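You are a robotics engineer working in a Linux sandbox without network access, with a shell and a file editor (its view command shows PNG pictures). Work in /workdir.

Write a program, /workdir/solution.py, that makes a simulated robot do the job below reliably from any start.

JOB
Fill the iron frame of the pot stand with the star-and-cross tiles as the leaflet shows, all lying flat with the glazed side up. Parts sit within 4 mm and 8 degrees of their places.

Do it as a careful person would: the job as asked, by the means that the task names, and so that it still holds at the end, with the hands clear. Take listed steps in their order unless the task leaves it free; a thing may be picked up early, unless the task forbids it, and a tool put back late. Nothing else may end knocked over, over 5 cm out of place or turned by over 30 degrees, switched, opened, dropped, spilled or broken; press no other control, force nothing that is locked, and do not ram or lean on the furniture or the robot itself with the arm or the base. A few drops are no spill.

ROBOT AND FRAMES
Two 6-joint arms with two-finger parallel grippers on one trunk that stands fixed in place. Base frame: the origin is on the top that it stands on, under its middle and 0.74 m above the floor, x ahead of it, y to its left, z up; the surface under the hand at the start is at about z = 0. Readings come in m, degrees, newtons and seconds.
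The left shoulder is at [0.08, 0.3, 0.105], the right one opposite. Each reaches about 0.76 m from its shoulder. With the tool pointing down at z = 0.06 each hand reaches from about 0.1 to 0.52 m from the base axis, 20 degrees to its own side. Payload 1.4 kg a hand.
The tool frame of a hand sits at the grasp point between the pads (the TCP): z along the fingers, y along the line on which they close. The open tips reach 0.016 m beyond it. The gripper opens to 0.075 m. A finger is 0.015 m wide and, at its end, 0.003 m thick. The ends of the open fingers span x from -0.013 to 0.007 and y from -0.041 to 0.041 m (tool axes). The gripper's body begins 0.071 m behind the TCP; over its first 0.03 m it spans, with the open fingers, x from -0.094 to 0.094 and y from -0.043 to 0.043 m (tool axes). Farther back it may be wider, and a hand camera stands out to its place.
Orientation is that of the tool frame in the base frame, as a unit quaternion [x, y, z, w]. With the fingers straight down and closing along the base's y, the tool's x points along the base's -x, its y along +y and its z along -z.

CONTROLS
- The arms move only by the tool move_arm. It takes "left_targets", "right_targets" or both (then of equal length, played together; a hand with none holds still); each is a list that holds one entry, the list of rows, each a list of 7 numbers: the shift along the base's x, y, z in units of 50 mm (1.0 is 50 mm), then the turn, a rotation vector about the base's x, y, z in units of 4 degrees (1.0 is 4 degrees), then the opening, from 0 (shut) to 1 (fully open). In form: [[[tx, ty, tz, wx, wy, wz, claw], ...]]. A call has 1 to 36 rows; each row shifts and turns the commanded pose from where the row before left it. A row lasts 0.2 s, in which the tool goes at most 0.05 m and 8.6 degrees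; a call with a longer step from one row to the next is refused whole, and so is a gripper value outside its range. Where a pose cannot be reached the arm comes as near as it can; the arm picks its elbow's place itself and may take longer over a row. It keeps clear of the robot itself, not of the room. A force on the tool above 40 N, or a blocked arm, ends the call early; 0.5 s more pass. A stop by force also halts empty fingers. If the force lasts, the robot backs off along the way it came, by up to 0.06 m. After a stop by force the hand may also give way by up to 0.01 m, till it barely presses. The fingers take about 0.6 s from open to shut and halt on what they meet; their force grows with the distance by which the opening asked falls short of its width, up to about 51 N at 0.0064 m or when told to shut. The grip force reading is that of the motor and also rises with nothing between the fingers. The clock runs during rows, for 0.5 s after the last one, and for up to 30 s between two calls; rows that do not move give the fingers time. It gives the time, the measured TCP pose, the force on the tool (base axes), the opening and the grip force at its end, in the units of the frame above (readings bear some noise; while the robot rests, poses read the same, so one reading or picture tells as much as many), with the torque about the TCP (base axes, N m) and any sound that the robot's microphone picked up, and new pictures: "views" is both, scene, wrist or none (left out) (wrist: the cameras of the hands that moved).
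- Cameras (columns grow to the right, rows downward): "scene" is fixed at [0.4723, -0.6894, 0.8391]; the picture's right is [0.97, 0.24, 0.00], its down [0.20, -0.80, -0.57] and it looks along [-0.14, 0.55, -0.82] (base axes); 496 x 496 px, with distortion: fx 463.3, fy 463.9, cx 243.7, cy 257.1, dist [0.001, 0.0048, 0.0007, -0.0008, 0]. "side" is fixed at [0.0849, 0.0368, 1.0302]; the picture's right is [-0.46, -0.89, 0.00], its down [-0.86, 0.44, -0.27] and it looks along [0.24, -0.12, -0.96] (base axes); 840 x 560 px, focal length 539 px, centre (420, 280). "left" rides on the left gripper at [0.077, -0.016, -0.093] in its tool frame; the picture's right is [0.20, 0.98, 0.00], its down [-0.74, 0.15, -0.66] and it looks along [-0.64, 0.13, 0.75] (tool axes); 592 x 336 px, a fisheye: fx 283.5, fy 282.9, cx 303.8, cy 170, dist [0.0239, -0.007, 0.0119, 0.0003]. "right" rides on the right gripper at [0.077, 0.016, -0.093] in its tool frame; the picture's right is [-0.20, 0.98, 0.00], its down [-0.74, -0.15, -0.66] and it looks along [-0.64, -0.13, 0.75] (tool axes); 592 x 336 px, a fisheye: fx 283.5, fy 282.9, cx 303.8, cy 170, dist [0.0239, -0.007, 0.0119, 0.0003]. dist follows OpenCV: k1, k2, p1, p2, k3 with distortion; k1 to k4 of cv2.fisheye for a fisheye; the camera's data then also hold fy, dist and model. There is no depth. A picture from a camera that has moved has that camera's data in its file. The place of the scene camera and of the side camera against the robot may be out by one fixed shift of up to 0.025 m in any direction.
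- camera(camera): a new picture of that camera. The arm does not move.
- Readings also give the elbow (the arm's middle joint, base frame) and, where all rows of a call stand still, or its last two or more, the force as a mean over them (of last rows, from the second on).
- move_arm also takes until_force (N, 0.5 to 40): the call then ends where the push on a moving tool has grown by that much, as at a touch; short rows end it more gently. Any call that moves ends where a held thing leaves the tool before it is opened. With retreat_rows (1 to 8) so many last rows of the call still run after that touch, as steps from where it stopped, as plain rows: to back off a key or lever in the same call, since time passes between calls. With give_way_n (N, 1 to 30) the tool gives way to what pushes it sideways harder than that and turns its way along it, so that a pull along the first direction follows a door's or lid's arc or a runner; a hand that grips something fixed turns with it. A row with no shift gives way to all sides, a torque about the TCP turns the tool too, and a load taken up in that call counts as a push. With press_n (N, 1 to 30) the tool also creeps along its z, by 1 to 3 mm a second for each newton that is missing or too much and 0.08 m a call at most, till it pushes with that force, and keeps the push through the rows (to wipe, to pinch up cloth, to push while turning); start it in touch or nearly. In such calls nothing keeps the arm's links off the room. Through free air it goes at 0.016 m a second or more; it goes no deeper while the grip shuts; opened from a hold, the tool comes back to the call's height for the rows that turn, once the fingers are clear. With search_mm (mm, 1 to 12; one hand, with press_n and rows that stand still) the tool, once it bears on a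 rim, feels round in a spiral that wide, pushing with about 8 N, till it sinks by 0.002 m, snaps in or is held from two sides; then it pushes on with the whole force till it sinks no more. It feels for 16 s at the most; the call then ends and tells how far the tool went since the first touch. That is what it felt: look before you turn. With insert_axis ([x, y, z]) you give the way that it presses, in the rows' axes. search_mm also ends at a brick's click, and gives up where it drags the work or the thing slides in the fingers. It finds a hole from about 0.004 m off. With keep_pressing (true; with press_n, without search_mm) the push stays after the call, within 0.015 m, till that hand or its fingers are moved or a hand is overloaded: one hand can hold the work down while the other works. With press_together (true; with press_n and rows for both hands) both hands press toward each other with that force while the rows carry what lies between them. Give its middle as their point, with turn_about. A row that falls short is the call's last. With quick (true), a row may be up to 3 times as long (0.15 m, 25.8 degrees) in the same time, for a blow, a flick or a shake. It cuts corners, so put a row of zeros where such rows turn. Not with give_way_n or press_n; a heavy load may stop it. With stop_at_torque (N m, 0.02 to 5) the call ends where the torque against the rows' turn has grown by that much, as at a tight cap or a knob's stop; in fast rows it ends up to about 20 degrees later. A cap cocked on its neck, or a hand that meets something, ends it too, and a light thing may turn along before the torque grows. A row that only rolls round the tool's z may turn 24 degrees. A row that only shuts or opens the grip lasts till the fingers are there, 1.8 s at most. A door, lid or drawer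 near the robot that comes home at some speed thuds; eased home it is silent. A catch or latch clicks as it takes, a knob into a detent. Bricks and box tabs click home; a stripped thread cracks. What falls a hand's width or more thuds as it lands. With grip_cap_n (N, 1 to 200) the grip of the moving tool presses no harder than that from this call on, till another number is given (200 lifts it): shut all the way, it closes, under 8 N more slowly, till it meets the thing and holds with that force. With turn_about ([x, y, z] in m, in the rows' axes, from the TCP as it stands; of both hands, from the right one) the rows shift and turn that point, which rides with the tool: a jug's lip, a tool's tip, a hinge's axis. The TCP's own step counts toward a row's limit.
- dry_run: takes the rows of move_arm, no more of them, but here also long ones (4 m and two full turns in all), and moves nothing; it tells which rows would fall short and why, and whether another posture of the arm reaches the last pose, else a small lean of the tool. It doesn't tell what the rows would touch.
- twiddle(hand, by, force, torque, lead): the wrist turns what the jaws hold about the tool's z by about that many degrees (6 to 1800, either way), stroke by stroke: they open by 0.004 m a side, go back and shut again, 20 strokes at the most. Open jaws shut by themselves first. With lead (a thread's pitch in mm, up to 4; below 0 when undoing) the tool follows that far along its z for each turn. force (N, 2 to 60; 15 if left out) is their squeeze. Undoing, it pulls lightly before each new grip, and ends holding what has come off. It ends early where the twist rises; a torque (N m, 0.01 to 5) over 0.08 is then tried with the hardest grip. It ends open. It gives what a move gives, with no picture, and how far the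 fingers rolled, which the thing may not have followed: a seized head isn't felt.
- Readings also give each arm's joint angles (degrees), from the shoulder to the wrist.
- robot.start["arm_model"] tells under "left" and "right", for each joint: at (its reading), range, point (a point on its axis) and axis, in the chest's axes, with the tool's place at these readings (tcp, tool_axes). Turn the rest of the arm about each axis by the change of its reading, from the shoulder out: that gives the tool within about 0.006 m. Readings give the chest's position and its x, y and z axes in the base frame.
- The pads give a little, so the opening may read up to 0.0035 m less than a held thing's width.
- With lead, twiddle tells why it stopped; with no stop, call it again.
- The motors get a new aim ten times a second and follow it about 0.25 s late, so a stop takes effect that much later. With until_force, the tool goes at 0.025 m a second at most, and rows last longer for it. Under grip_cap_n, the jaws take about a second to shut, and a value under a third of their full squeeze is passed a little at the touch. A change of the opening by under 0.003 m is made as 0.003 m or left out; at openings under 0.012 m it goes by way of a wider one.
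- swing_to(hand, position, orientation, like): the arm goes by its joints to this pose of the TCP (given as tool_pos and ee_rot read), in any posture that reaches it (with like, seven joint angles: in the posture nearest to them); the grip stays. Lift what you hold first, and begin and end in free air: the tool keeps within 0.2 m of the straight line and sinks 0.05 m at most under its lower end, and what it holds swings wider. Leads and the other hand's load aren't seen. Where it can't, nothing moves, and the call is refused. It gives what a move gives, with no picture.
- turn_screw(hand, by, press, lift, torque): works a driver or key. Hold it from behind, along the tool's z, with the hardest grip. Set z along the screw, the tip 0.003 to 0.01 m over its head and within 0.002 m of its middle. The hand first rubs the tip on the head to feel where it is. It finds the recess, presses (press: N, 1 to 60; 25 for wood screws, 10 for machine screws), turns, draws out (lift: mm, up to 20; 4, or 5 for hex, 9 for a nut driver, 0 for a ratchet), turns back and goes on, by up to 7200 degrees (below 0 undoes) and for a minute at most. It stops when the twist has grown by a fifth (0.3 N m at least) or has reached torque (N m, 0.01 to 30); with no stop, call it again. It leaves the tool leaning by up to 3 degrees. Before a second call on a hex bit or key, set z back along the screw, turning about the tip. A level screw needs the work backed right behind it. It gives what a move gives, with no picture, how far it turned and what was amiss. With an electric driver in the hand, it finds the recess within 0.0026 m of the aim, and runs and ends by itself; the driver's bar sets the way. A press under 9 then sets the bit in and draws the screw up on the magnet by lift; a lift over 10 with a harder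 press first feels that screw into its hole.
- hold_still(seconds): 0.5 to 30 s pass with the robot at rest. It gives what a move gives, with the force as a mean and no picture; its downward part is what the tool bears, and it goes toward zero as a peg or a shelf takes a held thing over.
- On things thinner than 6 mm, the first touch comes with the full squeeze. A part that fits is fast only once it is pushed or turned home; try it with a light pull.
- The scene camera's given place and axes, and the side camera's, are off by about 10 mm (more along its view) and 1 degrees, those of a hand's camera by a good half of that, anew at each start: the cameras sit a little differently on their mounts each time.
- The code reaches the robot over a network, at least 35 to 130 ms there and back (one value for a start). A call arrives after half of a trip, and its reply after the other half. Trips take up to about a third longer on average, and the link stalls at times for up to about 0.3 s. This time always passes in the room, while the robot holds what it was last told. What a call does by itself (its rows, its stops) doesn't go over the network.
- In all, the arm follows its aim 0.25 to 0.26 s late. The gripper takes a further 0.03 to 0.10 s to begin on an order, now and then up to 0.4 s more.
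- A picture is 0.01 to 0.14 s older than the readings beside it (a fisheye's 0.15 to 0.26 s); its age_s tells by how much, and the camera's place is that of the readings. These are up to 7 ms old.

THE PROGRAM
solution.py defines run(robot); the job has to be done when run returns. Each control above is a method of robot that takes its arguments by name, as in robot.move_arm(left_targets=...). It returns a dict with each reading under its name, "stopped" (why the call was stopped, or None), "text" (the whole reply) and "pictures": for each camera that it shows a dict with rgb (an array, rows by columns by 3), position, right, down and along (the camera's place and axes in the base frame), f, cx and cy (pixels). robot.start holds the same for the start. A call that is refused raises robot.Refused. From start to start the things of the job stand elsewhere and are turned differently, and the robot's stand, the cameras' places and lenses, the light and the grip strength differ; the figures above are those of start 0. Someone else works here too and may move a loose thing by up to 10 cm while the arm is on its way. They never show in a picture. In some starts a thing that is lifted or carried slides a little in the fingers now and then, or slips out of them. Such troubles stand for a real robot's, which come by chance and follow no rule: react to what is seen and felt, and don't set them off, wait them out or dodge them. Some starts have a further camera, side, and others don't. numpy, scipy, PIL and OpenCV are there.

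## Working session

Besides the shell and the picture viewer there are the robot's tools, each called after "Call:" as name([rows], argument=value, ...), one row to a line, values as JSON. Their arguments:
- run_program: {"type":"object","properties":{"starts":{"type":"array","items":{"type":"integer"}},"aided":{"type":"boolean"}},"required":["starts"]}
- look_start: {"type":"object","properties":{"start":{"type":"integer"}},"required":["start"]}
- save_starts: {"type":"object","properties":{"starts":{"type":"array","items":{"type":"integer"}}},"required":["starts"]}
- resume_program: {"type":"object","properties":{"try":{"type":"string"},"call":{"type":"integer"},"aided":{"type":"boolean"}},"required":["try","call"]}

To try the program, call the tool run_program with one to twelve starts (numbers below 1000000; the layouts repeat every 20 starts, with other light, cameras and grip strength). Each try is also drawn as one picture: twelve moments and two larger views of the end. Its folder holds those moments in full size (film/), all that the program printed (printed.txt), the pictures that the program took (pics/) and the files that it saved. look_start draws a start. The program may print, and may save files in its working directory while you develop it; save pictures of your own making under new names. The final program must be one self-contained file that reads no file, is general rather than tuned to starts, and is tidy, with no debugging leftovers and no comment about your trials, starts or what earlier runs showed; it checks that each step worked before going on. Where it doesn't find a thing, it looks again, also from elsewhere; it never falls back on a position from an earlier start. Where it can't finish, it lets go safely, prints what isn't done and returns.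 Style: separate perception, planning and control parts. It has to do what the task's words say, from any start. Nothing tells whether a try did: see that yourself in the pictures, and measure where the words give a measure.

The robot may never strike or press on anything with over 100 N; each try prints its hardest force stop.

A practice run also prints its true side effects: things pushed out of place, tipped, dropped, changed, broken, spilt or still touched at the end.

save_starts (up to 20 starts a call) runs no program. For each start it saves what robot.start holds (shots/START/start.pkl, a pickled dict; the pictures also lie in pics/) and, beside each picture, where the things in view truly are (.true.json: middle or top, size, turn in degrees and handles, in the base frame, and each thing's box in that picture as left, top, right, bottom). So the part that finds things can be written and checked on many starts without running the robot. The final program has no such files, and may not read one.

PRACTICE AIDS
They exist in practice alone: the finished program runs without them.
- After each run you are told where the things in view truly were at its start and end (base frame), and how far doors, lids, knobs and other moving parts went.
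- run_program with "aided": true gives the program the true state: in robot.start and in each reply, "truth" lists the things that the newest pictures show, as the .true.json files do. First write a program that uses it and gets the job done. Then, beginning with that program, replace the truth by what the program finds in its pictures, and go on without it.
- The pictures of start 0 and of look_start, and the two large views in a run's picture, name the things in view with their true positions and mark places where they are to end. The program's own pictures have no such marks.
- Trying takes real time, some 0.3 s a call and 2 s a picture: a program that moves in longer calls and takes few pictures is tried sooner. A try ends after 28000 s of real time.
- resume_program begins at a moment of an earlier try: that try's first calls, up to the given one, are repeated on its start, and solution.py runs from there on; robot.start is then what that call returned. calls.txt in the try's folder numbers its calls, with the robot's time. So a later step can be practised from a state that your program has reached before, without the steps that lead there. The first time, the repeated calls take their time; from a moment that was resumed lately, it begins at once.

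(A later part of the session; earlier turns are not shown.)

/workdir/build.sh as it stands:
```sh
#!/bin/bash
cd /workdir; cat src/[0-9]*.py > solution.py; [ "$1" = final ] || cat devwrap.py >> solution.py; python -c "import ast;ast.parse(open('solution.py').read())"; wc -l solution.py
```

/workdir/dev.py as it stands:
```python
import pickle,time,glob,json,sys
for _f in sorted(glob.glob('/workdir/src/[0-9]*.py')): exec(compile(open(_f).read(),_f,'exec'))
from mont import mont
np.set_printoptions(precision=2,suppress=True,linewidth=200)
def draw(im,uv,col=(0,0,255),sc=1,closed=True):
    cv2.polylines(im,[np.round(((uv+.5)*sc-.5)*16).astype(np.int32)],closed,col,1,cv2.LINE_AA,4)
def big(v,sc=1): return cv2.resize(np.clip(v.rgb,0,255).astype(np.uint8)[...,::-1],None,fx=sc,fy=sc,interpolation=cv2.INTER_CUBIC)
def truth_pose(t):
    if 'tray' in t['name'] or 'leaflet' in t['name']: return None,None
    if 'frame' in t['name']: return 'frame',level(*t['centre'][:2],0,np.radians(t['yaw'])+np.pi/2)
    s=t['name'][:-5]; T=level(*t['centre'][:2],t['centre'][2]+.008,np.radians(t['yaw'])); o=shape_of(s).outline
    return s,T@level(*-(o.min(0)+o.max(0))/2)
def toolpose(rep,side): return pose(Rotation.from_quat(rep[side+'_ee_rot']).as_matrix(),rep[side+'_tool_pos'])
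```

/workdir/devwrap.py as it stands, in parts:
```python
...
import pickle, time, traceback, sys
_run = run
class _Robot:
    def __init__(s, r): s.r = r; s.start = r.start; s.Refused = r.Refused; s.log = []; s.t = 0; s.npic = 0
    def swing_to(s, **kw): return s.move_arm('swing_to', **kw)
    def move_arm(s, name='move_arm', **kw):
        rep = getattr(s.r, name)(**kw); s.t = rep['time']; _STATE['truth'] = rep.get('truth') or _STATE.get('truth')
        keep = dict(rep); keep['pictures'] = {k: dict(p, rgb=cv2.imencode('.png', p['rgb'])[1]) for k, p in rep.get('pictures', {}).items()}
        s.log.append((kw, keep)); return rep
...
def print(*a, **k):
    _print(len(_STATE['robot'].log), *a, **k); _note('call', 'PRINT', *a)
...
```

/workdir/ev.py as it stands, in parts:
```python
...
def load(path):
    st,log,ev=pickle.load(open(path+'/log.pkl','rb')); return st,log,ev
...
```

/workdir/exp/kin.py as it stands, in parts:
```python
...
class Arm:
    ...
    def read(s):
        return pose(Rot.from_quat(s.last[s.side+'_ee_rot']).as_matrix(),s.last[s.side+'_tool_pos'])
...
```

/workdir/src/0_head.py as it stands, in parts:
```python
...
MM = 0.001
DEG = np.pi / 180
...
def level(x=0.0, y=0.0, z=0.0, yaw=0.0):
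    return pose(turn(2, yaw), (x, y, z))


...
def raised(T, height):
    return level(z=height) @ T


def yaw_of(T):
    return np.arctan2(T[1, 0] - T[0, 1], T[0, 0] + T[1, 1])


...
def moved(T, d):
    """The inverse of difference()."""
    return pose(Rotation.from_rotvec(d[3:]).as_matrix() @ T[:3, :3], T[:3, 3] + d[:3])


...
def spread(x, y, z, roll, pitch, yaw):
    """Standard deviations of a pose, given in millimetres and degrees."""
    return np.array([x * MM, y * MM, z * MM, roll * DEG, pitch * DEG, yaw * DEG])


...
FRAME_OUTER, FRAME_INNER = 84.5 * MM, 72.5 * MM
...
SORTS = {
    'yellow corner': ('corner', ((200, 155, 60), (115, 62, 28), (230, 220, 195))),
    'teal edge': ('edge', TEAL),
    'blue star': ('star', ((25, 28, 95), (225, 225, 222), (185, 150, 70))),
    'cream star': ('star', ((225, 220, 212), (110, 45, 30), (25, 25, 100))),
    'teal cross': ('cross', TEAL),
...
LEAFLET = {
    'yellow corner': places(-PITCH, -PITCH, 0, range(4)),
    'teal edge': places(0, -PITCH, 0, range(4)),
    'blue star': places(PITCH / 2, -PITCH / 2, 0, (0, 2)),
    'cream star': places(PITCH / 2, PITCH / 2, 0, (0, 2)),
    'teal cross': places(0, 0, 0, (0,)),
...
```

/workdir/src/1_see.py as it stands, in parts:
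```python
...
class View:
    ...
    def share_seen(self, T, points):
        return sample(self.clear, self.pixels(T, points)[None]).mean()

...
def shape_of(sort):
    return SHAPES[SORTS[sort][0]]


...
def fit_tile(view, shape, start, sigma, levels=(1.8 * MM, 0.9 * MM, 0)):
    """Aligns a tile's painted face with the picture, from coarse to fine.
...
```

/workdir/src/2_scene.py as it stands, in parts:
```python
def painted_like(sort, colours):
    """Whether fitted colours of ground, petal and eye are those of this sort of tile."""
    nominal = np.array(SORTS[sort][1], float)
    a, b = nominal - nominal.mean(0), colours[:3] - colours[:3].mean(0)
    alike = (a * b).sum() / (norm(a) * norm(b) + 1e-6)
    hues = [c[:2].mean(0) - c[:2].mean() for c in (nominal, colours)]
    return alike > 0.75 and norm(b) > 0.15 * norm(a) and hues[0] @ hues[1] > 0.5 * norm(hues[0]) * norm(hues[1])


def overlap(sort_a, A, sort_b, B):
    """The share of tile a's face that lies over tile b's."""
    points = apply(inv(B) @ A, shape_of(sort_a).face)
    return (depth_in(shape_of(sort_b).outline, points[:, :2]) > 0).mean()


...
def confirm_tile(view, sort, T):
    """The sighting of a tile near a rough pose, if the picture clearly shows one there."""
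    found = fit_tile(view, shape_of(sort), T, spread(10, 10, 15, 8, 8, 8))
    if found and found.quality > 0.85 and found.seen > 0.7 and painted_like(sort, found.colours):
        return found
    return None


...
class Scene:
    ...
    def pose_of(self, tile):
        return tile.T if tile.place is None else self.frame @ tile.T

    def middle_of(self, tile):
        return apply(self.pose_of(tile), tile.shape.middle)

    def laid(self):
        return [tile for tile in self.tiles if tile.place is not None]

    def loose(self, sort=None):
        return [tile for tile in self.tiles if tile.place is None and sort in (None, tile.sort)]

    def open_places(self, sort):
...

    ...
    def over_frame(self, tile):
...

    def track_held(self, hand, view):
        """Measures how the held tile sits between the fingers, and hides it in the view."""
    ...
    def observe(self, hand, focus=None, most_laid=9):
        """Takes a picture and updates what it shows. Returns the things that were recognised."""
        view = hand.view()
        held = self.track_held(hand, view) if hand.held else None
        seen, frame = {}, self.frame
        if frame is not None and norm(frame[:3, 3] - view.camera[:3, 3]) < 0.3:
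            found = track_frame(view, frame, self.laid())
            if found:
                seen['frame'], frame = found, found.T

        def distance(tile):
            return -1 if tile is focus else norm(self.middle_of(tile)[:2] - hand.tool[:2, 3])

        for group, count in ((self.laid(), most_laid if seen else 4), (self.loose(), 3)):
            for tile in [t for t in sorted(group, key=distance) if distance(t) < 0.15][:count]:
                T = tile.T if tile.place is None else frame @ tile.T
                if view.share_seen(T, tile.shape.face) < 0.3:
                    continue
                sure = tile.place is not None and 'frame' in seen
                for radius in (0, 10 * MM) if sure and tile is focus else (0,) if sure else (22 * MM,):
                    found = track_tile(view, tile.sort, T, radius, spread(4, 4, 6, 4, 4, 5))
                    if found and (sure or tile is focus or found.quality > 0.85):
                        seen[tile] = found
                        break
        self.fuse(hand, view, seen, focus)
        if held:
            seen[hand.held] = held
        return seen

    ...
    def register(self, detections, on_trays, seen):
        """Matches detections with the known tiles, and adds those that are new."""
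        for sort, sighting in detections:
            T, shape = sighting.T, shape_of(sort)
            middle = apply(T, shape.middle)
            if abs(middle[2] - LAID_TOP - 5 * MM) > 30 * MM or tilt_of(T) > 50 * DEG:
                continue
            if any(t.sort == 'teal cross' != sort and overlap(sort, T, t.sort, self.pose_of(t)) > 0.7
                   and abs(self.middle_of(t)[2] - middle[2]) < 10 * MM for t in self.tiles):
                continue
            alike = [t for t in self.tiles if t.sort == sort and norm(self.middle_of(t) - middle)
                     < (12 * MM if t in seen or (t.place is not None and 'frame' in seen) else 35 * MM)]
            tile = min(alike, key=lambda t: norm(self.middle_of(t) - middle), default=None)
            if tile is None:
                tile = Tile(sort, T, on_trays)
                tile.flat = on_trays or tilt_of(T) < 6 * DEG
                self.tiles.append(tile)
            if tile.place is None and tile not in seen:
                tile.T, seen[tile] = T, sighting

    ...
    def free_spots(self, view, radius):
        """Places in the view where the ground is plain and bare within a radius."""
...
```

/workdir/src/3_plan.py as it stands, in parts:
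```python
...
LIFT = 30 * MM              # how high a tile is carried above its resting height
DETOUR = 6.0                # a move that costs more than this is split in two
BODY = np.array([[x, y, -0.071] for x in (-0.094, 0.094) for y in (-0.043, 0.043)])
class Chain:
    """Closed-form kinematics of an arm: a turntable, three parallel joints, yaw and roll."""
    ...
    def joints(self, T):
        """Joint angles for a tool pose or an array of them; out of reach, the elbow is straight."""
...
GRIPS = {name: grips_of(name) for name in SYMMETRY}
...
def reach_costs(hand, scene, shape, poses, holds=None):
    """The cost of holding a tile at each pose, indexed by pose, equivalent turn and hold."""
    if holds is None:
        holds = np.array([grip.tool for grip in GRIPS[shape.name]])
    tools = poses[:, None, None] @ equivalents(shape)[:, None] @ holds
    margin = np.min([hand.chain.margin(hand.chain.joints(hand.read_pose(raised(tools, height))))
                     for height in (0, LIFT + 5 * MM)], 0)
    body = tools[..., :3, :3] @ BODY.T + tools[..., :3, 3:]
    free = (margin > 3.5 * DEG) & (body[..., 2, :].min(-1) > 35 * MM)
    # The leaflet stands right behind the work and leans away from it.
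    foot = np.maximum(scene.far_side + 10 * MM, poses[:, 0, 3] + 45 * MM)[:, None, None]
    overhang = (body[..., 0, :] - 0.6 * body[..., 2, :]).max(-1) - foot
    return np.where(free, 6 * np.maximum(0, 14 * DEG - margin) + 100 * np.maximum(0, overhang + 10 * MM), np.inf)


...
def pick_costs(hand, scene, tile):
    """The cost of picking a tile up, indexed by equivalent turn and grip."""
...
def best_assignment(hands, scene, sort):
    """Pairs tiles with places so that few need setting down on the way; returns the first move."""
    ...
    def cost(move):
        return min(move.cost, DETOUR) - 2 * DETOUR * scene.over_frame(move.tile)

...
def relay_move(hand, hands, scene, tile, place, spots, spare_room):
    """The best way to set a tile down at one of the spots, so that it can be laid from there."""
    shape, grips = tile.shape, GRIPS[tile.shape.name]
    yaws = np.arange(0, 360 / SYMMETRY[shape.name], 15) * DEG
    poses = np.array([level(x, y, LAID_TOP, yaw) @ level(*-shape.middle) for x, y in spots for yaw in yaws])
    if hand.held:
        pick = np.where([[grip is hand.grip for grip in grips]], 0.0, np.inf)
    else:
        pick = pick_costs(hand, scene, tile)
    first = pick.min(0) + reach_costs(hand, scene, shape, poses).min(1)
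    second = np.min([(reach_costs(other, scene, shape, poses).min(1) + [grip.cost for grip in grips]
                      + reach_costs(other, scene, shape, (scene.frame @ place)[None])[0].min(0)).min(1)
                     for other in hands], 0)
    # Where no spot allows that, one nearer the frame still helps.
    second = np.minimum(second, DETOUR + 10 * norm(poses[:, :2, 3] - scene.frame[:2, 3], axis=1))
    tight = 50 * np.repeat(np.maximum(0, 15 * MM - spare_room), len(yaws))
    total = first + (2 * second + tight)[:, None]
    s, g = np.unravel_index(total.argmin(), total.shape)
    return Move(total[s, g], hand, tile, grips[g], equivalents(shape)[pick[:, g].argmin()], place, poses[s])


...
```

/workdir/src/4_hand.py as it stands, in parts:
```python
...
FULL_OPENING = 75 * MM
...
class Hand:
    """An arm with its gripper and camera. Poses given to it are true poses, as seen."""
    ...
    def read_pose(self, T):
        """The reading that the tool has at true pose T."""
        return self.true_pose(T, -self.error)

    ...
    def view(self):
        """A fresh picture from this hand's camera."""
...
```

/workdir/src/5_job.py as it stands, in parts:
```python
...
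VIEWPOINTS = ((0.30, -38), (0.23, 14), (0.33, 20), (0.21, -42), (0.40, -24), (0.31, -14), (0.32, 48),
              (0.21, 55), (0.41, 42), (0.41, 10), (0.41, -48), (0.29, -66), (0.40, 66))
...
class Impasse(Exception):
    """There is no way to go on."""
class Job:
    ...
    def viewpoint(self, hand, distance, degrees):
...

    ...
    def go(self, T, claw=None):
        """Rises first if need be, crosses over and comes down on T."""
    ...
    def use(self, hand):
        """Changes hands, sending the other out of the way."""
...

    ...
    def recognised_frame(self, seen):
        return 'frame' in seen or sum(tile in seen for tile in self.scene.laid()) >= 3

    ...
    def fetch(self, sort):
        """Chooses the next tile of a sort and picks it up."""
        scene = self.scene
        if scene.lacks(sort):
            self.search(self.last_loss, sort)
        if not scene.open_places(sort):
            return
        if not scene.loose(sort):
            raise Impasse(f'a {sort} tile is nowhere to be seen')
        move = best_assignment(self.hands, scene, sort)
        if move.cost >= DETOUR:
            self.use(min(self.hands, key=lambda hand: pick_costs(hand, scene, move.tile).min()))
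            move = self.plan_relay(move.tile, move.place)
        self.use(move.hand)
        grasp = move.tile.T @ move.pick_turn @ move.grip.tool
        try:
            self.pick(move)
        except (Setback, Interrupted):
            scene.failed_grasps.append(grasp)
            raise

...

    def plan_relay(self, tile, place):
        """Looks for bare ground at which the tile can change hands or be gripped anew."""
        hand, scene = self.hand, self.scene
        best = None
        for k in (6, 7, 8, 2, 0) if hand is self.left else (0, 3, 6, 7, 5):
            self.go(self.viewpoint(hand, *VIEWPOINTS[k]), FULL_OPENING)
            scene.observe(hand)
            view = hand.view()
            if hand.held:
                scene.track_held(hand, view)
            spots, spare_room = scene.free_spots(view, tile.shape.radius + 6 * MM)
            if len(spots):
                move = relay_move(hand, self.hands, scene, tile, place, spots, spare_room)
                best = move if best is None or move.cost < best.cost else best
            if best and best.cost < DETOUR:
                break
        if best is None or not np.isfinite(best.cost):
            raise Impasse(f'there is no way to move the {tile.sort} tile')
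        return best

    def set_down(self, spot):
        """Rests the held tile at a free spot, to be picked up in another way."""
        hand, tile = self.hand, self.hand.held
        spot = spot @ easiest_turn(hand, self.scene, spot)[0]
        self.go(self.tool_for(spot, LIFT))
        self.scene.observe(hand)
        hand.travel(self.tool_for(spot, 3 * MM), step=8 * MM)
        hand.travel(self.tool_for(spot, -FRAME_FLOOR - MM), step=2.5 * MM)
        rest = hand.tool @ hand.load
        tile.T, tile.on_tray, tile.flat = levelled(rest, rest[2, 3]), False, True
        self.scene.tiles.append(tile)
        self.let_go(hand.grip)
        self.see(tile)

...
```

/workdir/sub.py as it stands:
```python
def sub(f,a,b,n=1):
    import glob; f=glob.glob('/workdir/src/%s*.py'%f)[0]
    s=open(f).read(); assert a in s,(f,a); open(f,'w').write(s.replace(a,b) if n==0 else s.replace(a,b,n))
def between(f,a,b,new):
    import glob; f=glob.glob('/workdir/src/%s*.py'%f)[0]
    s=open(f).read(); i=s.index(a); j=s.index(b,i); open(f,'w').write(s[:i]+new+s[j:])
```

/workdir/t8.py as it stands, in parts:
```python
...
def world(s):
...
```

```bash
cd /workdir && python t16.py 008_start3 486 544 593 693 769; echo; python t16.py 008_start14 452 465 504 617 662 674; python ev.py 008_start14 527 622 1 | cut -c1-130
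```

```text
486 yco[-1,-1] 0.9 -0.5 3.6(1.7 0.1 3) | yco[-1,1] -1.6 1.3 0.1(-0.6 0.6 0) | yco[1,1] 1.6 1.2 0.5(0.5 0.7 1) | yco[1,-1] 0.6 0.1 0.8(0.7 0.5 1) | ted[0,-1] 0.4 0.6 0.2(0.0 0.1 0) | ted[-1,0] -0.8 -0.2 -0.7(0.1 0.1 -1) | ted[0,1] 1.0 0.6 0.1(-0.0 -1.1 0) | ted[1,0] 0.9 -0.1 0.4(0.9 0.0 0)
544 yco[-1,-1] 1.3 0.2 2.9(1.7 0.1 3) | yco[-1,1] -1.1 1.3 -0.9(-0.6 0.6 0) | yco[1,1] 0.6 1.0 0.6(0.5 -0.3 1) | yco[1,-1] 1.4 -1.0 -0.4(1.7 -0.5 1) | ted[0,-1] -1.2 -0.3 0.8(-0.9 -0.9 1) | ted[-1,0] -0.4 -0.3 -1.2(0.1 -0.9 -1) | ted[0,1] 0.1 -0.3 0.3(1.0 -1.1 0) | ted[1,0] 1.4 0.6 0.7(0.9 0.0 0) | bst[1,-1] -1.9 1.0 -0.4(-1.3 -0.6 0)
593 yco[-1,-1] 1.6 0.2 3.3(0.5 -0.7 1) | yco[-1,1] -1.4 0.9 -0.7(-0.6 0.6 0) | yco[1,1] 0.5 0.9 0.6(0.5 0.7 1) | yco[1,-1] 0.8 -0.8 0.6(1.7 -0.5 1) | ted[0,-1] -1.3 -0.2 0.8(0.0 -0.9 0) | ted[-1,0] -0.5 -1.0 -0.1(0.1 -1.0 0) | ted[0,1] 0.2 0.1 -1.4(0.2 -0.1 -2) | ted[1,0] 0.8 -0.3 0.1(0.9 0.0 0) | bst[1,-1] -1.6 0.2 -0.4(-1.3 -0.6 0) | bst[-1,1] -0.9 1.6 0.5(-0.7 0.9 1)
693 yco[-1,-1] 0.1 -0.6 1.9(0.5 -0.7 1) | yco[-1,1] -1.4 0.9 -0.7(-0.6 0.6 0) | yco[1,1] 0.8 0.6 1.6(1.6 0.6 0) | yco[1,-1] 1.0 -0.7 0.6(1.7 -0.5 1) | ted[0,-1] -0.3 -0.7 -0.1(0.0 -0.9 0) | ted[-1,0] -0.9 -0.1 0.3(-0.9 -0.0 0) | ted[0,1] 0.1 0.5 0.1(1.0 0.9 0) | ted[1,0] 0.9 -0.2 -0.1(0.9 -1.0 0) | bst[1,-1] -1.5 0.3 0.1(-2.3 -0.6 0) | bst[-1,1] -0.6 1.3 0.7(-0.7 0.9 1) | cst[-1,-1] -0.6 1.1 0.5(-0.7 1.6 0)
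768 yco[-1,-1] -0.2 -0.6 1.2(0.5 -0.7 1) | yco[-1,1] -1.2 0.7 0.2(-0.6 0.6 0) | yco[1,1] 1.0 1.1 1.0(1.6 0.6 0) | yco[1,-1] 0.8 -0.8 0.3(1.7 -0.5 1) | ted[0,-1] -0.9 -0.6 0.1(0.0 -0.9 0) | ted[-1,0] -1.3 -0.1 0.3(-0.9 -0.0 0) | ted[0,1] 0.0 0.7 -0.1(1.0 0.9 0) | ted[1,0] 0.8 -1.2 -0.2(0.9 -1.0 0) | bst[1,-1] -2.1 -0.0 -0.3(-1.3 -0.6 0) | bst[-1,1] -1.0 1.2 0.6(-0.7 0.9 1) | cst[-1,-1] -1.0 0.9 0.1(-0.7 1.6 0) | cst[1,1] 0.4 1.1 -1.0(1.1 0.7 -1) | tcr[0,0] -2.0 0.1 0.1(-2.0 0.3 0)

452 yco[-1,-1] -1.4 -0.5 -0.6(-0.9 0.2 0) | yco[1,1] 0.9 -0.2 1.5(-0.2 0.4 2) | yco[-1,1] -1.1 -0.9 0.1(-1.6 -0.4 0) | yco[1,-1] 1.2 -1.1 0.1(1.1 -0.5 0) | ted[0,-1] -0.5 -0.6 -0.1(-0.8 0.0 0) | ted[-1,0] -1.3 0.2 0.0(-1.3 0.3 0) | ted[0,1] -0.1 0.2 0.3(-0.1 0.4 0) | ted[1,0] 0.4 -0.8 -1.5(-0.5 0.4 -1) | bst[1,-1] -0.0 0.1 -0.2(-1.4 0.8 0)
465 yco[-1,-1] -1.3 -0.7 -0.4(-0.9 0.2 0) | yco[1,1] 0.8 0.4 1.8(-0.2 0.4 2) | yco[-1,1] -1.1 0.2 -0.4(-1.6 -0.4 0) | yco[1,-1] 1.2 -1.1 0.1(1.1 -0.5 0) | ted[0,-1] -0.8 -0.8 0.1(-0.8 0.0 0) | ted[-1,0] -1.1 0.4 0.0(-1.3 0.3 0) | ted[0,1] 0.0 0.8 0.1(-0.1 0.4 0) | ted[1,0] 0.8 -0.4 -1.3(-0.5 0.4 -1) | bst[1,-1] -0.0 0.1 -0.2(-1.4 0.8 0) | bst[-1,1] 0.1 1.4 0.1(-0.1 1.3 0)
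504 yco[-1,-1] -1.3 -0.7 -0.4(-1.4 -0.7 0) | yco[1,1] 0.8 0.4 1.8(-0.2 0.4 2) | yco[-1,1] -1.1 0.2 -0.4(-1.6 -0.4 0) | yco[1,-1] 1.0 -0.8 -0.5(1.1 -0.5 0) | ted[0,-1] -0.3 -0.9 -0.0(0.1 -0.4 0) | ted[-1,0] -1.1 -0.1 0.2(-1.3 0.3 0) | ted[0,1] 0.0 0.8 0.1(-0.1 0.4 0) | ted[1,0] 0.5 -0.9 -1.3(-0.5 0.4 -1) | bst[1,-1] -0.2 0.1 -0.3(-1.4 0.8 0) | bst[-1,1] 0.1 1.4 0.1(-0.1 1.3 0)
617 yco[-1,-1] -1.3 -0.6 -0.4(-0.9 0.2 0) | yco[1,1] 0.5 2.0 0.5(-0.4 1.6 0) | yco[-1,1] -1.1 0.2 -0.4(-1.7 -0.5 1) | yco[1,-1] 1.1 0.6 -0.1(1.1 -0.5 0) | ted[0,-1] 0.3 0.2 1.1(1.0 -0.9 0) | ted[-1,0] -1.2 0.5 0.3(-1.3 0.3 0) | ted[0,1] -1.8 2.1 0.2(-1.9 1.3 0) | ted[1,0] 0.5 -0.9 -1.3(0.9 -1.2 0) | bst[1,-1] 0.0 0.7 -0.9(-0.9 -0.6 -1) | bst[-1,1] -0.8 1.2 1.5(-1.4 0.8 2) | cst[-1,-1] 2.4 -0.4 -0.3(1.5 -0.6 0)
662 yco[-1,-1] -1.3 -0.6 -0.4(-0.9 0.2 0) | yco[1,1] 0.2 1.1 0.5(-0.4 1.6 0) | yco[-1,1] -1.2 0.0 0.2(-1.7 -0.5 1) | yco[1,-1] 1.2 -0.5 -0.1(1.1 -0.5 0) | ted[0,-1] 0.7 -1.0 0.1(1.0 -0.9 0) | ted[-1,0] -1.4 0.7 0.1(-1.3 0.3 0) | ted[0,1] -1.9 1.2 0.1(-1.9 1.3 0) | ted[1,0] 1.1 -1.8 -0.1(0.9 -1.2 0) | bst[1,-1] 0.7 -1.2 0.1(-0.0 -1.0 0) | bst[-1,1] -0.7 0.5 1.6(-1.4 0.8 2) | cst[-1,-1] 1.8 -1.2 0.3(1.5 -0.6 0) | cst[1,1] -0.0 -2.6 0.1(-0.6 -1.7 0)
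673 yco[-1,-1] -1.1 -0.6 -0.3(-0.9 0.2 0) | yco[1,1] 0.1 1.4 0.5(-0.4 1.6 0) | yco[-1,1] -1.1 0.1 0.4(-1.7 -0.5 1) | yco[1,-1] 0.9 -0.7 -0.2(1.1 -0.5 0) | ted[0,-1] 0.5 -1.0 -0.1(1.0 -0.9 0) | ted[-1,0] -1.4 0.3 0.1(-1.3 0.3 0) | ted[0,1] -2.0 1.5 0.1(-1.9 1.3 0) | ted[1,0] 1.0 -1.6 -0.1(0.9 -1.2 0) | bst[1,-1] 0.4 -1.0 0.5(-0.0 -1.0 1) | bst[-1,1] -1.0 0.7 1.4(-1.4 0.8 2) | cst[-1,-1] 1.4 -1.3 0.5(1.5 -0.6 1) | cst[1,1] -0.1 -2.2 0.1(-0.6 -1.7 0) | tcr[0,0] -0.1 -1.6 0.3(-0.4 -0.6 1)
527   pick l [408.4 126.5  56. ] err [-3.5 -0.1  2.1] cst*0.94/0.9 load [17.2 -0.1  0.7] w49.0
527 844s == lay 
529   see_frame l [ 329.6 -174.8   58.4] err [-6.   0.1  2.4] frame0.90/0.4 yco0.86/0.4 ted0.92/1.0 bst0.97/1.0 yco0.90/1.0 cst0.9
534    settle False [ 0.   0.7 -9.4  0.2 -0.1  0.2]
535   see_frame l [ 329.5 -186.3   56.4] err [-6.1  0.2  2.3] frame0.90/0.4 yco0.89/0.8 ted0.93/1.0 bst0.97/1.0 yco0.94/1.0 cst0.9
539    settle False [ -2.9   4.4 -21.6   1.9   1.1  -0.1]
540   see_frame l [ 329.8 -187.    64. ] err [-5.8  0.3  2.3] frame0.92/0.3 yco0.85/0.9 ted0.93/1.0 bst0.97/1.0 cst0.97/1.0 ted0.9
544    settle False [ 1.4 -2.5  5.5 -1.4 -0.5 -0.1]
545   see_frame l [ 328.2 -184.3   41.5] err [-7.   0.2  2.5] frame0.92/0.5 yco0.74/0.5 ted0.91/0.8 bst0.96/0.8 bst0.96/1.0 yco0.8
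549    settle False [-0.1  1.  -0.4 -0.9 -0.2  0. ]
550   see_frame l [ 329.2 -187.7   49.5] err [-6.6  0.2  2.4] frame0.86/0.4 yco0.75/0.8 bst0.97/0.5 ted0.92/1.0 bst0.96/1.0 cst0.9
554    settle False [ -2.6   4.9 -21.8   0.6   0.5  -0.2]
555   see_frame l [ 330.1 -189.5   68.7] err [-6.7  0.1  2.4] frame0.92/0.3 yco0.86/1.0 ted0.93/0.8 bst0.97/1.0 cst0.97/0.9 ted0.9
559    settle False [ -4.3   7.6 -21.3   1.1   0.9  -0. ]
560   see_frame l [ 332.8 -193.5   69.1] err [-7.3  0.1  2.5] frame0.94/0.3 yco0.86/1.0 ted0.95/0.5 bst0.97/1.0 cst0.97/0.9 ted0.9
563    settle False [ 0.2  0.1 -5.5 -1.4 -0.7 -0. ]
566    settle False [ 1.9 -3.5  1.1 -2.6 -1.3 -0.2]
569    settle False [-0.8  2.4 -5.7 -1.  -0.7  0.1]
570   see_frame l [ 330.2 -190.    48.2] err [-6.8  0.2  2.5] frame0.89/0.4 yco0.81/0.9 bst0.96/0.5 ted0.92/1.0 bst0.96/1.0 yco0.9
575    settle False [ 0.1 -0.5 -0.9 -0.7 -0.5 -0. ]
576   see_frame l [ 329.5 -186.6   49.6] err [-6.4  0.1  2.4] frame0.87/0.4 yco0.81/0.9 ted0.92/1.0 bst0.96/0.5 bst0.96/1.0 yco0.8
580    settle False [ 0.3 -0.3  0.8 -1.1 -0.6  0.1]
581   see_frame l [ 330.1 -185.9   47.3] err [-6.5  0.   2.4] frame0.89/0.4 yco0.81/0.9 ted0.92/1.0 bst0.96/0.6 bst0.96/1.0 yco0.9
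585    settle False [ 1.1 -1.8  3.8 -1.9 -0.8 -0.2]
586   see_frame l [ 329.6 -183.8   42.6] err [-6.8  0.   2.4] frame0.92/0.4 yco0.82/0.6 ted0.91/0.8 bst0.96/0.8 bst0.96/1.0 yco0.8
590    settle False [ 1.4 -2.9  9.6 -2.5 -1.4  0.1]
591   see_frame l [ 329.2 -184.3   37.6] err [-7.5 -0.1  2.5] frame0.91/0.5 yco0.77/0.6 ted0.92/0.7 bst0.95/0.9 bst0.95/1.0 yco0.9
595    settle False [ -2.3   4.2 -12.    0.1   0.   -0. ]
596   see_frame l [ 333.  -190.4   61. ] err [-7.3  0.2  2.2] frame0.92/0.3 yco0.84/1.0 ted0.91/0.9 bst0.96/1.0 ted0.79/0.2 cst0.9
600    settle False [ -2.3   3.7 -14.5   0.3   0.3  -0. ]
601   see_frame l [ 333.2 -189.7   63.7] err [-6.6  0.2  2.3] frame0.90/0.3 yco0.85/1.0 ted0.92/0.8 bst0.96/1.0 cst0.96/0.9 ted0.9
604    settle False [ -3.    5.1 -19.2   0.5   0.8   0. ]
607    settle False [ 1.6 -3.5  3.7 -2.5 -0.8  0. ]
610    settle False [ 0.8 -0.2 -0.8 -1.7 -0.6  0.3]
611   see_frame l [ 330.8 -186.4   41.3] err [-7.   0.1  2.5] frame0.92/0.4 yco0.77/0.7 ted0.91/0.9 bst0.96/0.8 bst0.95/1.0 yco0.8
613    settle True [-0.1 -1.   0.7 -0.7 -0.4  0.2]
616    settle False [ 0.4 -0.8 -0.1 -0.9 -0.5  0. ]
617   lay l [ 331.3 -184.2   41.4] err [-7.8  0.   2.5] frame0.92/0.4 yco0.77/0.7 ted0.91/0.8 bst0.95/0.8 bst0.96/1.0 yco0.88/1.0 
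617 954s == let_go 
622   see l [ 331.8 -186.3   68. ] err [-7.3  0.2  2.4] frame0.92/0.5 cst0.96/1.0 ted0.96/1.0 yco0.89/1.0 bst0.96/1.0 ted0.92/0.8 
622 962s == correct 
622 962s == park 
```

```bash
cd /workdir && cat > t17.py <<'E'
from ev import *
st,log,ev=load('runs/'+sys.argv[1]); side=sys.argv[2]; a,b=int(sys.argv[3]),int(sys.argv[4])
ch=Chain(st['arm_model'][side],np.array(st['chest position'])); cmd=toolpose(st,side)
print(np.degrees(ch.low),np.degrees(ch.high))
for i,(kw,r) in enumerate(log):
    if side+'_targets' in kw:
        for row in kw[side+'_targets'][0]: cmd=moved(cmd,np.r_[np.array(row[:3])*.05,np.array(row[3:6])*4*DEG])
    elif kw.get('hand')==side: cmd=toolpose(log[i-1][1],side)
    if a<=i+1<=b:
        R=toolpose(r,side); print(i+1,'cmd',np.degrees(ch.joints(cmd)).round(1),'q',np.degrees(ch.joints(R)).round(1),'z %.1f'%(R[2,3]*1e3),'F',r[side+'_ft_force'],'P' if r['pictures'] else '', r['stopped'] or '')
E
python t17.py 008_start14 left 528 560; python -c "
from ev import *
st,log,ev=load('runs/008_start14'); print(log[537][1]['text'])"
```

```text
[-173.    -88.01   12.    -74.24  -88.   -118.  ] [148.   117.99 161.25 101.76  88.   118.  ]
528 cmd [-60.6  56.7  22.6  76.1   1.1   3. ] q [-60.4  55.4  24.   75.5   0.6   2.3] z 64.7 F [-4.5, 9.6, -3.2]  
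529 cmd [-60.6  56.7  22.6  76.1   1.1   3. ] q [-60.4  55.4  24.   75.8   0.6   2.4] z 64.4 F [-5.1, 9.6, -3.4] P 
530 cmd [-61.3  60.7  16.7  77.9   1.1   1.4] q [-60.8  60.5  16.2  78.    0.7   2. ] z 57.5 F [-2.1, 4.6, -1.0]  
531 cmd [-61.3  60.7  17.5  77.9   1.4   1.4] q [-60.8  60.8  16.3  78.7   1.1   1.9] z 53.2 F [-4.5, 8.3, -2.8]  
532 cmd [-61.3  60.7  17.5  77.4   1.4   2.5] q [-60.9  60.6  17.3  78.1   1.1   1.9] z 49.8 F [0.0, -0.7, -0.4]  
533 cmd [-61.3  60.7  15.7  77.4   0.4   2.6] q [-60.9  61.3  15.4  78.4   0.9   2.2] z 53.9 F [1.8, -3.1, 2.3]  
534 cmd [-61.3  60.7  15.7  79.    0.4   2.6] q [-60.9  61.1  13.3  80.3   0.9   2.2] z 64.1 F [-4.2, 8.9, -1.9]  
535 cmd [-61.3  60.7  15.7  79.    0.4   2.6] q [-60.9  61.1  13.6  80.4   1.    2.2] z 62.5 F [-3.0, 7.3, -1.9] P 
536 cmd [-61.3  60.7  17.3  77.4   0.4   1.4] q [-60.9  61.5  14.6  79.9   0.9   2. ] z 54.5 F [0.9, -2.6, 0.4]  
537 cmd [-61.3  60.7  17.3  77.5   0.4   1.4] q [-60.9  61.8  14.2  79.8   0.9   2. ] z 54.0 F [1.6, -2.5, 0.7]  
538 cmd [-61.3  60.7  17.3  77.8   0.4   1.4] q [-61.   61.8  15.2  79.4   0.7   2.1] z 48.3 F [3.7, -7.2, 2.6]  
539 cmd [-61.3  60.7  13.1  79.8   0.4   1.4] q [-60.9  60.7  11.7  80.4   0.8   2. ] z 76.9 F [-3.0, 5.9, -0.9]  
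540 cmd [-61.3  60.7  13.1  79.8   0.4   1.4] q [-60.9  61.2  11.8  81.4   0.8   2. ] z 69.8 F [1.7, -3.2, 1.2] P 
541 cmd [-61.3  60.7  16.5  77.7   0.4   1.4] q [-61.   61.5  15.1  79.2   0.8   1.9] z 51.8 F [3.5, -4.3, 0.4]  
542 cmd [-61.3  60.2  16.5  77.7   0.2   1.4] q [-61.   61.6  14.8  79.3   0.7   1.9] z 52.2 F [-0.1, -0.2, -2.1]  
543 cmd [-61.3  60.2  13.6  79.9   0.1   1.4] q [-61.   61.4  11.8  80.9   0.4   1.8] z 69.3 F [-1.0, 5.5, -2.5]  
544 cmd [-61.3  60.2  16.7  78.4   0.9   1.4] q [-61.   61.4  16.   79.1   0.6   1.8] z 48.6 F [1.3, -2.7, -0.1]  
545 cmd [-61.3  60.2  16.7  78.4   0.9   1.4] q [-61.   61.3  16.1  79.    0.6   1.8] z 48.5 F [-1.4, 2.2, -1.8] P 
546 cmd [-61.3  60.2  13.9  79.7   0.9   1.1] q [-61.   61.   10.5  80.8   0.6   1.6] z 79.6 F [2.0, -0.8, 0.6]  
547 cmd [-61.3  60.2  17.2  78.1   0.9   2.3] q [-61.   61.2  15.5  79.8   0.6   1.6] z 51.9 F [3.9, -6.5, 4.2]  
548 cmd [-61.2  60.5  14.6  78.4   0.8   2.1] q [-61.   60.5  15.   79.1   0.7   1.8] z 62.5 F [-1.8, 3.0, -2.2]  
549 cmd [-61.2  60.5  17.2  77.7   0.8   2.3] q [-61.   61.7  14.   79.7   0.6   1.8] z 55.9 F [-4.3, 8.1, -3.3]  
550 cmd [-61.2  60.5  17.2  77.7   0.8   2.3] q [-61.1  61.7  14.   79.7   0.6   1.8] z 56.1 F [-3.7, 7.6, -2.7] P 
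551 cmd [-61.2  60.5  16.2  77.7   0.8   2.3] q [-61.   61.9  13.5  79.8   0.7   1.8] z 56.7 F [1.4, -0.6, -0.3]  
552 cmd [-61.2  60.5  15.9  77.7   0.8   1. ] q [-61.   61.7  13.9  79.7   0.6   1.5] z 56.6 F [-0.5, 2.5, -1.7]  
553 cmd [-61.2  60.5  16.2  77.7   0.8   1. ] q [-61.   61.7  15.4  78.6   0.6   1.5] z 49.5 F [3.1, -5.9, 0.9]  
554 cmd [-61.2  60.5  13.4  80.    0.8   1.9] q [-61.1  61.2  10.6  81.3   0.6   1.5] z 77.2 F [-2.5, 5.2, -1.1]  
555 cmd [-61.2  60.5  13.4  80.    0.8   1.9] q [-61.1  61.7   9.8  82.1   0.5   1.6] z 75.4 F [-2.6, 5.2, -2.1] P 
556 cmd [-61.2  60.5  16.1  78.1   0.8   2.2] q [-61.   61.9  14.8  79.4   0.6   1.7] z 49.3 F [4.3, -5.8, 0.5]  
557 cmd [-61.2  60.5  12.9  80.2   0.8   2.2] q [-61.   62.5   9.8  81.4   0.6   1.7] z 68.7 F [2.8, -3.1, 0.1]  
558 cmd [-61.2  60.5  14.5  79.4   0.8   2.3] q [-61.1  62.4  13.1  80.8   0.6   1.9] z 52.6 F [2.6, -4.9, -0.6]  
559 cmd [-61.1  61.2  12.5  79.7   0.7   2.2] q [-61.   62.    9.1  81.2   0.6   1.8] z 76.9 F [-2.5, 4.5, -1.5]  
560 cmd [-61.1  61.2  12.5  79.7   0.7   2.2] q [-61.1  62.2   8.9  81.5   0.5   1.9] z 76.4 F [-1.6, 3.2, -0.2] P 
time: 860.6
left_tool_pos: [0.3285, -0.1852, 0.0483]
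left_ee_rot: [0.513, 0.834, -0.106, 0.175]
left_ft_force: [3.7, -7.2, 2.6]
left_ft_torque: [0.1, 0.0, -0.01]
left_gripper_width: 0.049
left_grip_force: 55.7
left_joint angles: [61.0, 61.8, 0.0, 29.1, 65.5, 89.2, -2.0]
left_elbow: [0.1831, 0.0788, 0.23]
right_tool_pos: [0.3059, -0.4437, 0.1283]
right_ee_rot: [0.26, 0.965, -0.014, 0.032]
right_ft_force: [-2.7, 1.6, -0.7]
right_ft_torque: [-0.04, -0.01, 0.0]
right_gripper_width: 0.0749
right_grip_force: 0.2
right_joint angles: [-30.0, 8.6, 0.0, 94.0, 73.4, 90.6, 0.1]
right_elbow: [0.1119, -0.33, 0.3661]
left joints allow a turn about the tool's z of: [120.0, -120.0]
chest position: [0.0, -0.0001, 0.1049]
chest axes: [[1.0, 0.0, 0.0], [0.0, 1.0, 0.0], [0.0, 0.0, 1.0]]
```

```bash
cd /workdir && cat > t18.py <<'E'
from ev import *
R=[]
for p in sorted(glob.glob('runs/00[678]*')):
    st,log,ev=load(p); ch={s:Chain(st['arm_model'][s],np.array(st['chest position'])) for s in ('left','right')}
    for e in ev:
        if e[2]=='settle' and e[0]<900:
            kw,r=log[e[0]-1]; side='left' if 'left_targets' in kw or kw.get('hand')=='left' else 'right'
            T=toolpose(r,side)
            if T[2,3]>.043: R.append((np.degrees(ch[side].joints(T))[2],e[3],norm(e[4][:2])*1e3,abs(e[4][2])*1e3))
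R=np.array(R)
for lo,hi in ((0,20),(20,25),(25,30),(30,35),(35,40),(40,50),(50,60),(60,80),(80,100),(100,150)):
    k=(R[:,0]>=lo)&(R[:,0]<hi)
    if k.any(): print(lo,hi,k.sum(),R[k,1].mean().round(2),'xy',np.percentile(R[k,2],[50,90,100]),'z',np.percentile(R[k,3],[50,90,100]))
E
python t18.py
```

```text
0 20 18 0.0 xy [3.03 5.66 8.75] z [ 5.61 21.37 21.81]
25 30 3 0.33 xy [0.88 0.94 0.96] z [0.67 2.14 2.51]
40 50 4 0.5 xy [0.31 3.01 4.15] z [1.56 4.21 4.88]
50 60 27 0.89 xy [0.63 0.91 1.18] z [0.5  1.56 2.5 ]
60 80 108 0.81 xy [0.63 1.08 2.31] z [0.69 1.56 3.22]
80 100 200 0.68 xy [0.59 1.8  3.82] z [ 0.7   5.78 11.63]
100 150 96 0.54 xy [0.8  2.8  4.82] z [0.75 3.35 6.69]
```

```bash
cd /workdir && python - <<'E'
from sub import *
between('2',"def painted_like","def overlap",'''def likeness(sort, colours):
    """Correlation of fitted colours of ground, petal and eye with those of a sort of tile."""
    a, b = (c - c.mean(0) for c in (np.array(SORTS[sort][1], float), colours[:3]))
    return (a * b).sum() / (norm(a) * max(norm(b), 0.2 * norm(a)))


def painted_like(sort, colours):
    hues = [c[:2].mean(0) - c[:2].mean() for c in (np.array(SORTS[sort][1], float), colours)]
    return likeness(sort, colours) > 0.75 and hues[0] @ hues[1] > 0.5 * norm(hues[0]) * norm(hues[1])


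def mistaken(view, sort, sighting):
    """Whether a sighting is of another sort that fits the same pattern: the other star, or half the cross."""
    if SORTS[sort][0] == 'edge':
        rest = fit_tile(view, shape_of(sort), sighting.T @ level(yaw=np.pi), spread(*[1] * 6), (0.9 * MM, 0))
        return rest is not None and rest.quality > 0.73
    return SORTS[sort][0] == 'star' and likeness(sort, sighting.colours) < 0


''')
sub('2',"""    if found and found.quality > 0.85 and found.seen > 0.7 and painted_like(sort, found.colours):
        return found
    return None
""","""    if not (found and found.quality > 0.85 and found.seen > 0.7 and painted_like(sort, found.colours)):
        return None
    if SORTS[sort][0] == 'edge' and view.share_seen(found.T @ level(yaw=np.pi), shape_of(sort).face) < 0.4:
        return None
    return None if mistaken(view, sort, found) else found
""")
sub('2',"""                    if found and (sure or tile is focus or found.quality > 0.85):
""","""                    if found and tile.place is None and mistaken(view, tile.sort, found):
                        break
                    if found and (sure or tile is focus or found.quality > 0.85):
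""")
sub('2',"""            if any(t.sort == 'teal cross' != sort and overlap(sort, T, t.sort, self.pose_of(t)) > 0.7
                   and abs(self.middle_of(t)[2] - middle[2]) < 10 * MM for t in self.tiles):
                continue
""","")
sub('5',"for tile in self.scene.laid()) >= 3","for tile in self.scene.laid()) >= 2")
sub('3',"""    margin = np.min([hand.chain.margin(hand.chain.joints(hand.read_pose(raised(tools, height))))
                     for height in (0, LIFT + 5 * MM)], 0)
""","""    joints = np.array([hand.chain.joints(hand.read_pose(raised(tools, height))) for height in (0, LIFT + 5 * MM)])
    margin = hand.chain.margin(joints).min(0)
    # Near a joint's limit there is no room to correct, and a nearly straight arm is unsteady.
    strain = 6 * np.maximum(0, 14 * DEG - margin) + 12 * np.maximum(0, 40 * DEG - joints[..., 2].min(0))
""")
sub('3',"np.where(free, 6 * np.maximum(0, 14 * DEG - margin) + 100","np.where(free, strain + 100")
s=open('devwrap.py').read()
s=s.replace("        rep = getattr(s.r, name)(**kw)","        if len(s.log) > 1300: raise RuntimeError('too many calls')\n        rep = getattr(s.r, name)(**kw)").replace("_run = run\n","_run = run\nMOST_SETBACKS = 12\n")
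open('devwrap.py','w').write(s)
E
cat t8.py | head -30; ls shots/0 shots/0/pics
```

```text
from dev import *
class R: pass
def world(s):
    th={}
    for f in glob.glob(f'shots/{s}/pics/*.true.json'):
        for t in json.load(open(f))['things']: th[(t['name'],tuple(t['centre']))]=t
    sc=Scene()
    for t in th.values():
        k,T=truth_pose(t)
        if k=='frame': sc.frame=T
        elif k: sc.tiles.append(Tile(k,T,True))
    r=R(); r.start=pickle.load(open(f'shots/{s}/start.pkl','rb'))
    return sc,r,[t for t in th.values() if 'leaflet' in t['name']]
if __name__=='__main__':
  for s in range(20):
    sc,r,lf=world(s); H=[Hand(r,'right'),Hand(r,'left')]; out=[]; t0=time.time()
    for h in H: h.error[2]=float(sys.argv[1])*DEG
    for sort,pl in LEAFLET.items():
        pl=list(pl)
        while pl and sc.loose(sort):
            m,ok=best_assignment(H,sc,sc.loose(sort),pl); pl=[p for p in pl if p is not m.place]
            G=GRIPS[m.tile.shape.name]; n=len(G)//6; i=G.index(m.grip)
            if ok: out.append('%s%d/%d:%.1f'%(sort[0],i%n,[0,8,16,24,-8,-16][i//n],m.cost))
            else:
                best=min((relay_move(h,H,sc,m.tile,m.place,sp,np.full(len(sp),.02)) for h in H for sp in [np.array([[.25,0],[.3,0.02],[.3,-.42]])]),key=lambda m:m.cost)
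                out.append('%s(%s%.1f)'%(sort[0],best.hand.side[0].upper(),best.cost))
            sc.tiles.remove(m.tile)
    fx=apply(sc.frame,at_height(grid(*[(-FRAME_OUTER,FRAME_OUTER)]*2)))[...,0].max()
    print(s,' '.join(out),'| gap',[round((t['centre'][0]-t['size'][1]/2-fx)*1000) for t in lf][:1],[t['yaw'] for t in lf][:1])
shots/0:
pics
start.pkl

shots/0/pics:
000_left.json
000_left.png
000_left.true.json
000_right.json
000_right.png
000_right.true.json
000_scene.json
000_scene.png
000_scene.true.json
000_side.json
000_side.png
000_side.true.json
```

```bash
cd /workdir && python - <<'E'
s=open('t8.py').read()
s=s[:s.index("if __name__")]+'''if __name__=='__main__':
  for s in range(20):
    sc,r,lf=world(s); H=[Hand(r,'right'),Hand(r,'left')]; out=[]
    sc.frame=sc.frame@level(yaw=-round(yaw_of(sc.frame)/(np.pi/2))*np.pi/2); sc.far_side=sc.frame[0,3]+FRAME_OUTER*np.abs(sc.frame[0,:2]).sum()
    for h in H: h.error[2]=float(sys.argv[1])*DEG
    for sort in LEAFLET:
        while sc.open_places(sort) and sc.loose(sort):
            m=best_assignment(H,sc,sort)
            G=GRIPS[m.tile.shape.name]; n=len(G)//12; i=G.index(m.grip)
            if m.cost<DETOUR: out.append('%s%s%d:%.1f'%(sort[0],m.hand.side[0].upper(),i%n,m.cost))
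            else:
                best=min((relay_move(h,H,sc,m.tile,m.place,sp,np.full(len(sp),.02)) for h in H for sp in [np.array([[.25,0],[.3,0.02],[.3,-.42]])]),key=lambda m:m.cost)
                out.append('%s(%s%.1f)'%(sort[0],best.hand.side[0].upper(),best.cost))
            m.tile.place=m.tile.T=m.place
    print(s,(sc.frame[:2,3]*1e3).round(),' '.join(out))
'''
open('t8.py','w').write(s)
E
time python t8.py 0; ./build.sh
```

```text
0 [ 412. -163.] yR0:0.0 yR0:0.0 yR1:0.0 y(R4.9) tR0:0.0 tR0:0.0 tR1:0.6 tR2:0.6 bR0:1.6 bR0:2.3 cR0:0.0 c(L0.0) tR0:5.1
1 [ 355. -223.] yR0:0.0 yR1:0.0 yR0:0.3 yR1:0.8 tR0:0.0 tR0:0.0 tR0:0.0 tR2:0.6 bR0:0.1 bR0:0.5 cR0:0.0 c(L0.0) tR0:0.6
2 [ 396. -223.] yR0:0.0 yR1:0.0 yR0:0.3 yR1:0.8 tR0:0.0 tR0:0.0 tR0:0.0 tR1:0.6 bR0:0.1 bR0:0.3 cR0:0.0 c(L0.0) tR0:0.6
3 [ 405. -176.] yR0:0.0 yR0:0.3 yR1:0.4 yR1:0.8 tR0:0.0 tR0:0.0 tR1:0.6 tR0:0.6 bR0:0.8 bR0:0.8 cR0:0.0 c(L0.0) tR0:0.8
4 [ 419. -142.] yR0:0.0 yR1:0.0 yR1:0.4 yR0:0.7 tR0:0.0 tR0:0.0 tR0:0.2 tR2:0.7 bL0:1.1 bR0:1.7 cR0:0.0 c(L0.0) tR0:1.1
5 [ 388. -245.] yR0:0.0 yR1:0.0 yR0:0.3 yR1:0.8 tR0:0.0 tR0:0.0 tR0:0.0 tR2:0.6 bR0:0.0 bR0:0.3 cR0:0.0 c(L0.0) tR0:0.3
6 [ 352. -227.] yR0:0.0 yR1:0.0 yR0:0.3 yR1:0.8 tR0:0.0 tR0:0.0 tR0:0.0 tR1:0.6 bR0:0.0 bR0:0.3 cR0:0.0 c(L0.0) tR0:0.4
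7 [ 410. -218.] yR0:0.0 yR1:0.3 yR0:0.5 yR0:0.8 tR0:0.0 tR0:0.0 tR1:0.3 tR1:0.6 bR0:0.5 bR0:0.8 cR0:0.0 c(L0.0) tR0:0.8
8 [ 420. -218.] yR1:0.1 yR0:0.1 yR0:0.3 yR1:0.8 tR0:0.0 tR0:0.0 tR0:0.3 tR1:0.5 bR0:0.2 bR0:0.8 cR0:0.0 cR0:4.9 tR0:0.6
9 [ 420. -263.] yR0:0.0 yR1:0.0 yR0:0.3 yR1:0.8 tR0:0.0 tR0:0.0 tR0:0.3 tR2:0.3 bR0:0.2 bR0:0.6 cR0:0.0 cR0:4.1 tR0:0.4
10 [ 416. -144.] yR0:0.0 yR1:0.0 yR1:0.4 yR0:0.7 tR0:0.0 tR0:0.0 tR0:0.0 tR2:0.7 bR0:1.3 bR0:1.5 cR0:0.0 c(L0.0) tR0:3.5
11 [ 318. -193.] yR0:0.0 yR0:0.0 yR1:0.2 yR1:0.3 tR0:0.0 tR0:0.0 tR1:0.3 tR2:0.3 bR0:0.3 bL0:0.7 cR0:0.0 cL0:4.8 tR0:0.6
12 [ 437. -207.] yR0:0.0 yR1:0.3 yR1:0.7 yR0:0.8 tR0:0.0 tR0:0.0 tR2:0.6 tR2:0.8 bR0:0.5 bR0:0.8 cR0:0.0 c(L0.0) tR0:0.8
13 [ 406. -131.] yR1:0.0 yR0:0.2 yR0:0.6 yR1:1.1 tR0:0.0 tR0:0.0 tR2:0.5 tR2:0.6 bL0:0.8 bR0:1.6 cR0:0.0 c(L0.0) tR0:5.3
14 [ 312. -210.] yR0:0.0 yR1:0.0 yR0:0.0 yR1:0.3 tR0:0.0 tR0:0.0 tR0:0.0 tR1:0.3 bR0:0.2 bR0:0.4 cR0:0.0 c(L0.0) tR0:0.3
15 [ 378. -119.] yR0:0.0 yR0:0.0 yR1:0.3 yR1:0.9 tR0:0.0 tR0:0.0 tR2:0.3 tR2:0.6 bL0:0.8 b(L0.0) cR0:0.0 cL0:2.8 tL0:2.0
16 [374. -90.] yR0:0.0 yR1:0.0 yR0:0.0 yR2:3.0 tR0:0.0 tR0:0.0 tR2:0.6 tR1:0.6 bL0:0.4 b(L0.0) cR0:0.5 cL0:0.8 tL0:1.8
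17 [ 357. -225.] yR0:0.0 yR0:0.0 yR1:0.0 yR0:0.5 tR0:0.0 tR0:0.0 tR0:0.0 tR1:0.3 bR0:0.0 bR0:0.0 cR0:0.0 cR0:3.0 tR0:0.3
18 [ 380. -120.] yR0:0.0 yR1:0.0 yR0:0.3 yR1:0.3 tR0:0.0 tR0:0.0 tR2:0.3 tR0:0.5 bL0:0.3 bR0:2.0 cR0:0.0 cL0:1.3 tR0:3.3
19 [ 367. -121.] yR0:0.0 yR1:0.0 yR0:0.4 yR0:1.1 tR0:0.0 tR0:0.0 tR1:0.4 tR1:0.6 bL0:0.4 bR0:4.8 cR0:0.1 cL0:0.7 tL0:3.8
1863 solution.py
real	0m7.863s
user	0m7.906s
sys	0m0.084s
```

```bash
cd /workdir && python - <<'E'
from sub import *
sub('3',"DETOUR = 6.0                # a move that costs more than this is split in two","DETOUR = 2.5                # the cost of setting a tile down and gripping it anew")
sub('3',"np.minimum(second, DETOUR + 10 *","np.minimum(second, 3 * DETOUR + 10 *")
sub('3',"    total = first + (2 * second + tight)[:, None]","    total = DETOUR + first + (1.5 * second + tight)[:, None]")
sub('3',"return min(move.cost, DETOUR) - 2 * DETOUR * scene.over_frame(move.tile)","return min(move.cost, 1.5 * DETOUR) - 4 * DETOUR * scene.over_frame(move.tile)")
sub('5',"""        if move.cost >= DETOUR:
            self.use(min(self.hands, key=lambda hand: pick_costs(hand, scene, move.tile).min()))
            move = self.plan_relay(move.tile, move.place)
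""","""        if move.cost > DETOUR + 0.5:
            self.use(min(self.hands, key=lambda hand: pick_costs(hand, scene, move.tile).min()))
            move = self.plan_relay(move.tile, move.place, move)
""")
between('5',"    def plan_relay","    def set_down",'''    def plan_relay(self, tile, place, direct=None):
        """Looks for bare ground at which to grip the tile anew, unless the direct move is better."""
        hand, scene = self.hand, self.scene
        moves = [direct] if direct else []
        for looks, k in enumerate((6, 7, 8, 2, 0) if hand is self.left else (0, 3, 6, 7, 5), 1):
            self.go(self.viewpoint(hand, *VIEWPOINTS[k]), FULL_OPENING)
            scene.observe(hand)
            view = hand.view()
            if hand.held:
                scene.track_held(hand, view)
            spots, spare_room = scene.free_spots(view, tile.shape.radius + 6 * MM)
            if len(spots):
                moves.append(relay_move(hand, self.hands, scene, tile, place, spots, spare_room))
            if any(move.cost < DETOUR + 1.5 * looks for move in moves if move is not direct or looks > 1):
                break
        if not any(np.isfinite(move.cost) for move in moves):
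            raise Impasse(f'there is no way to move the {tile.sort} tile')
        return min(moves, key=lambda move: move.cost)

''')
E
./build.sh
```

```text
1862 solution.py
```

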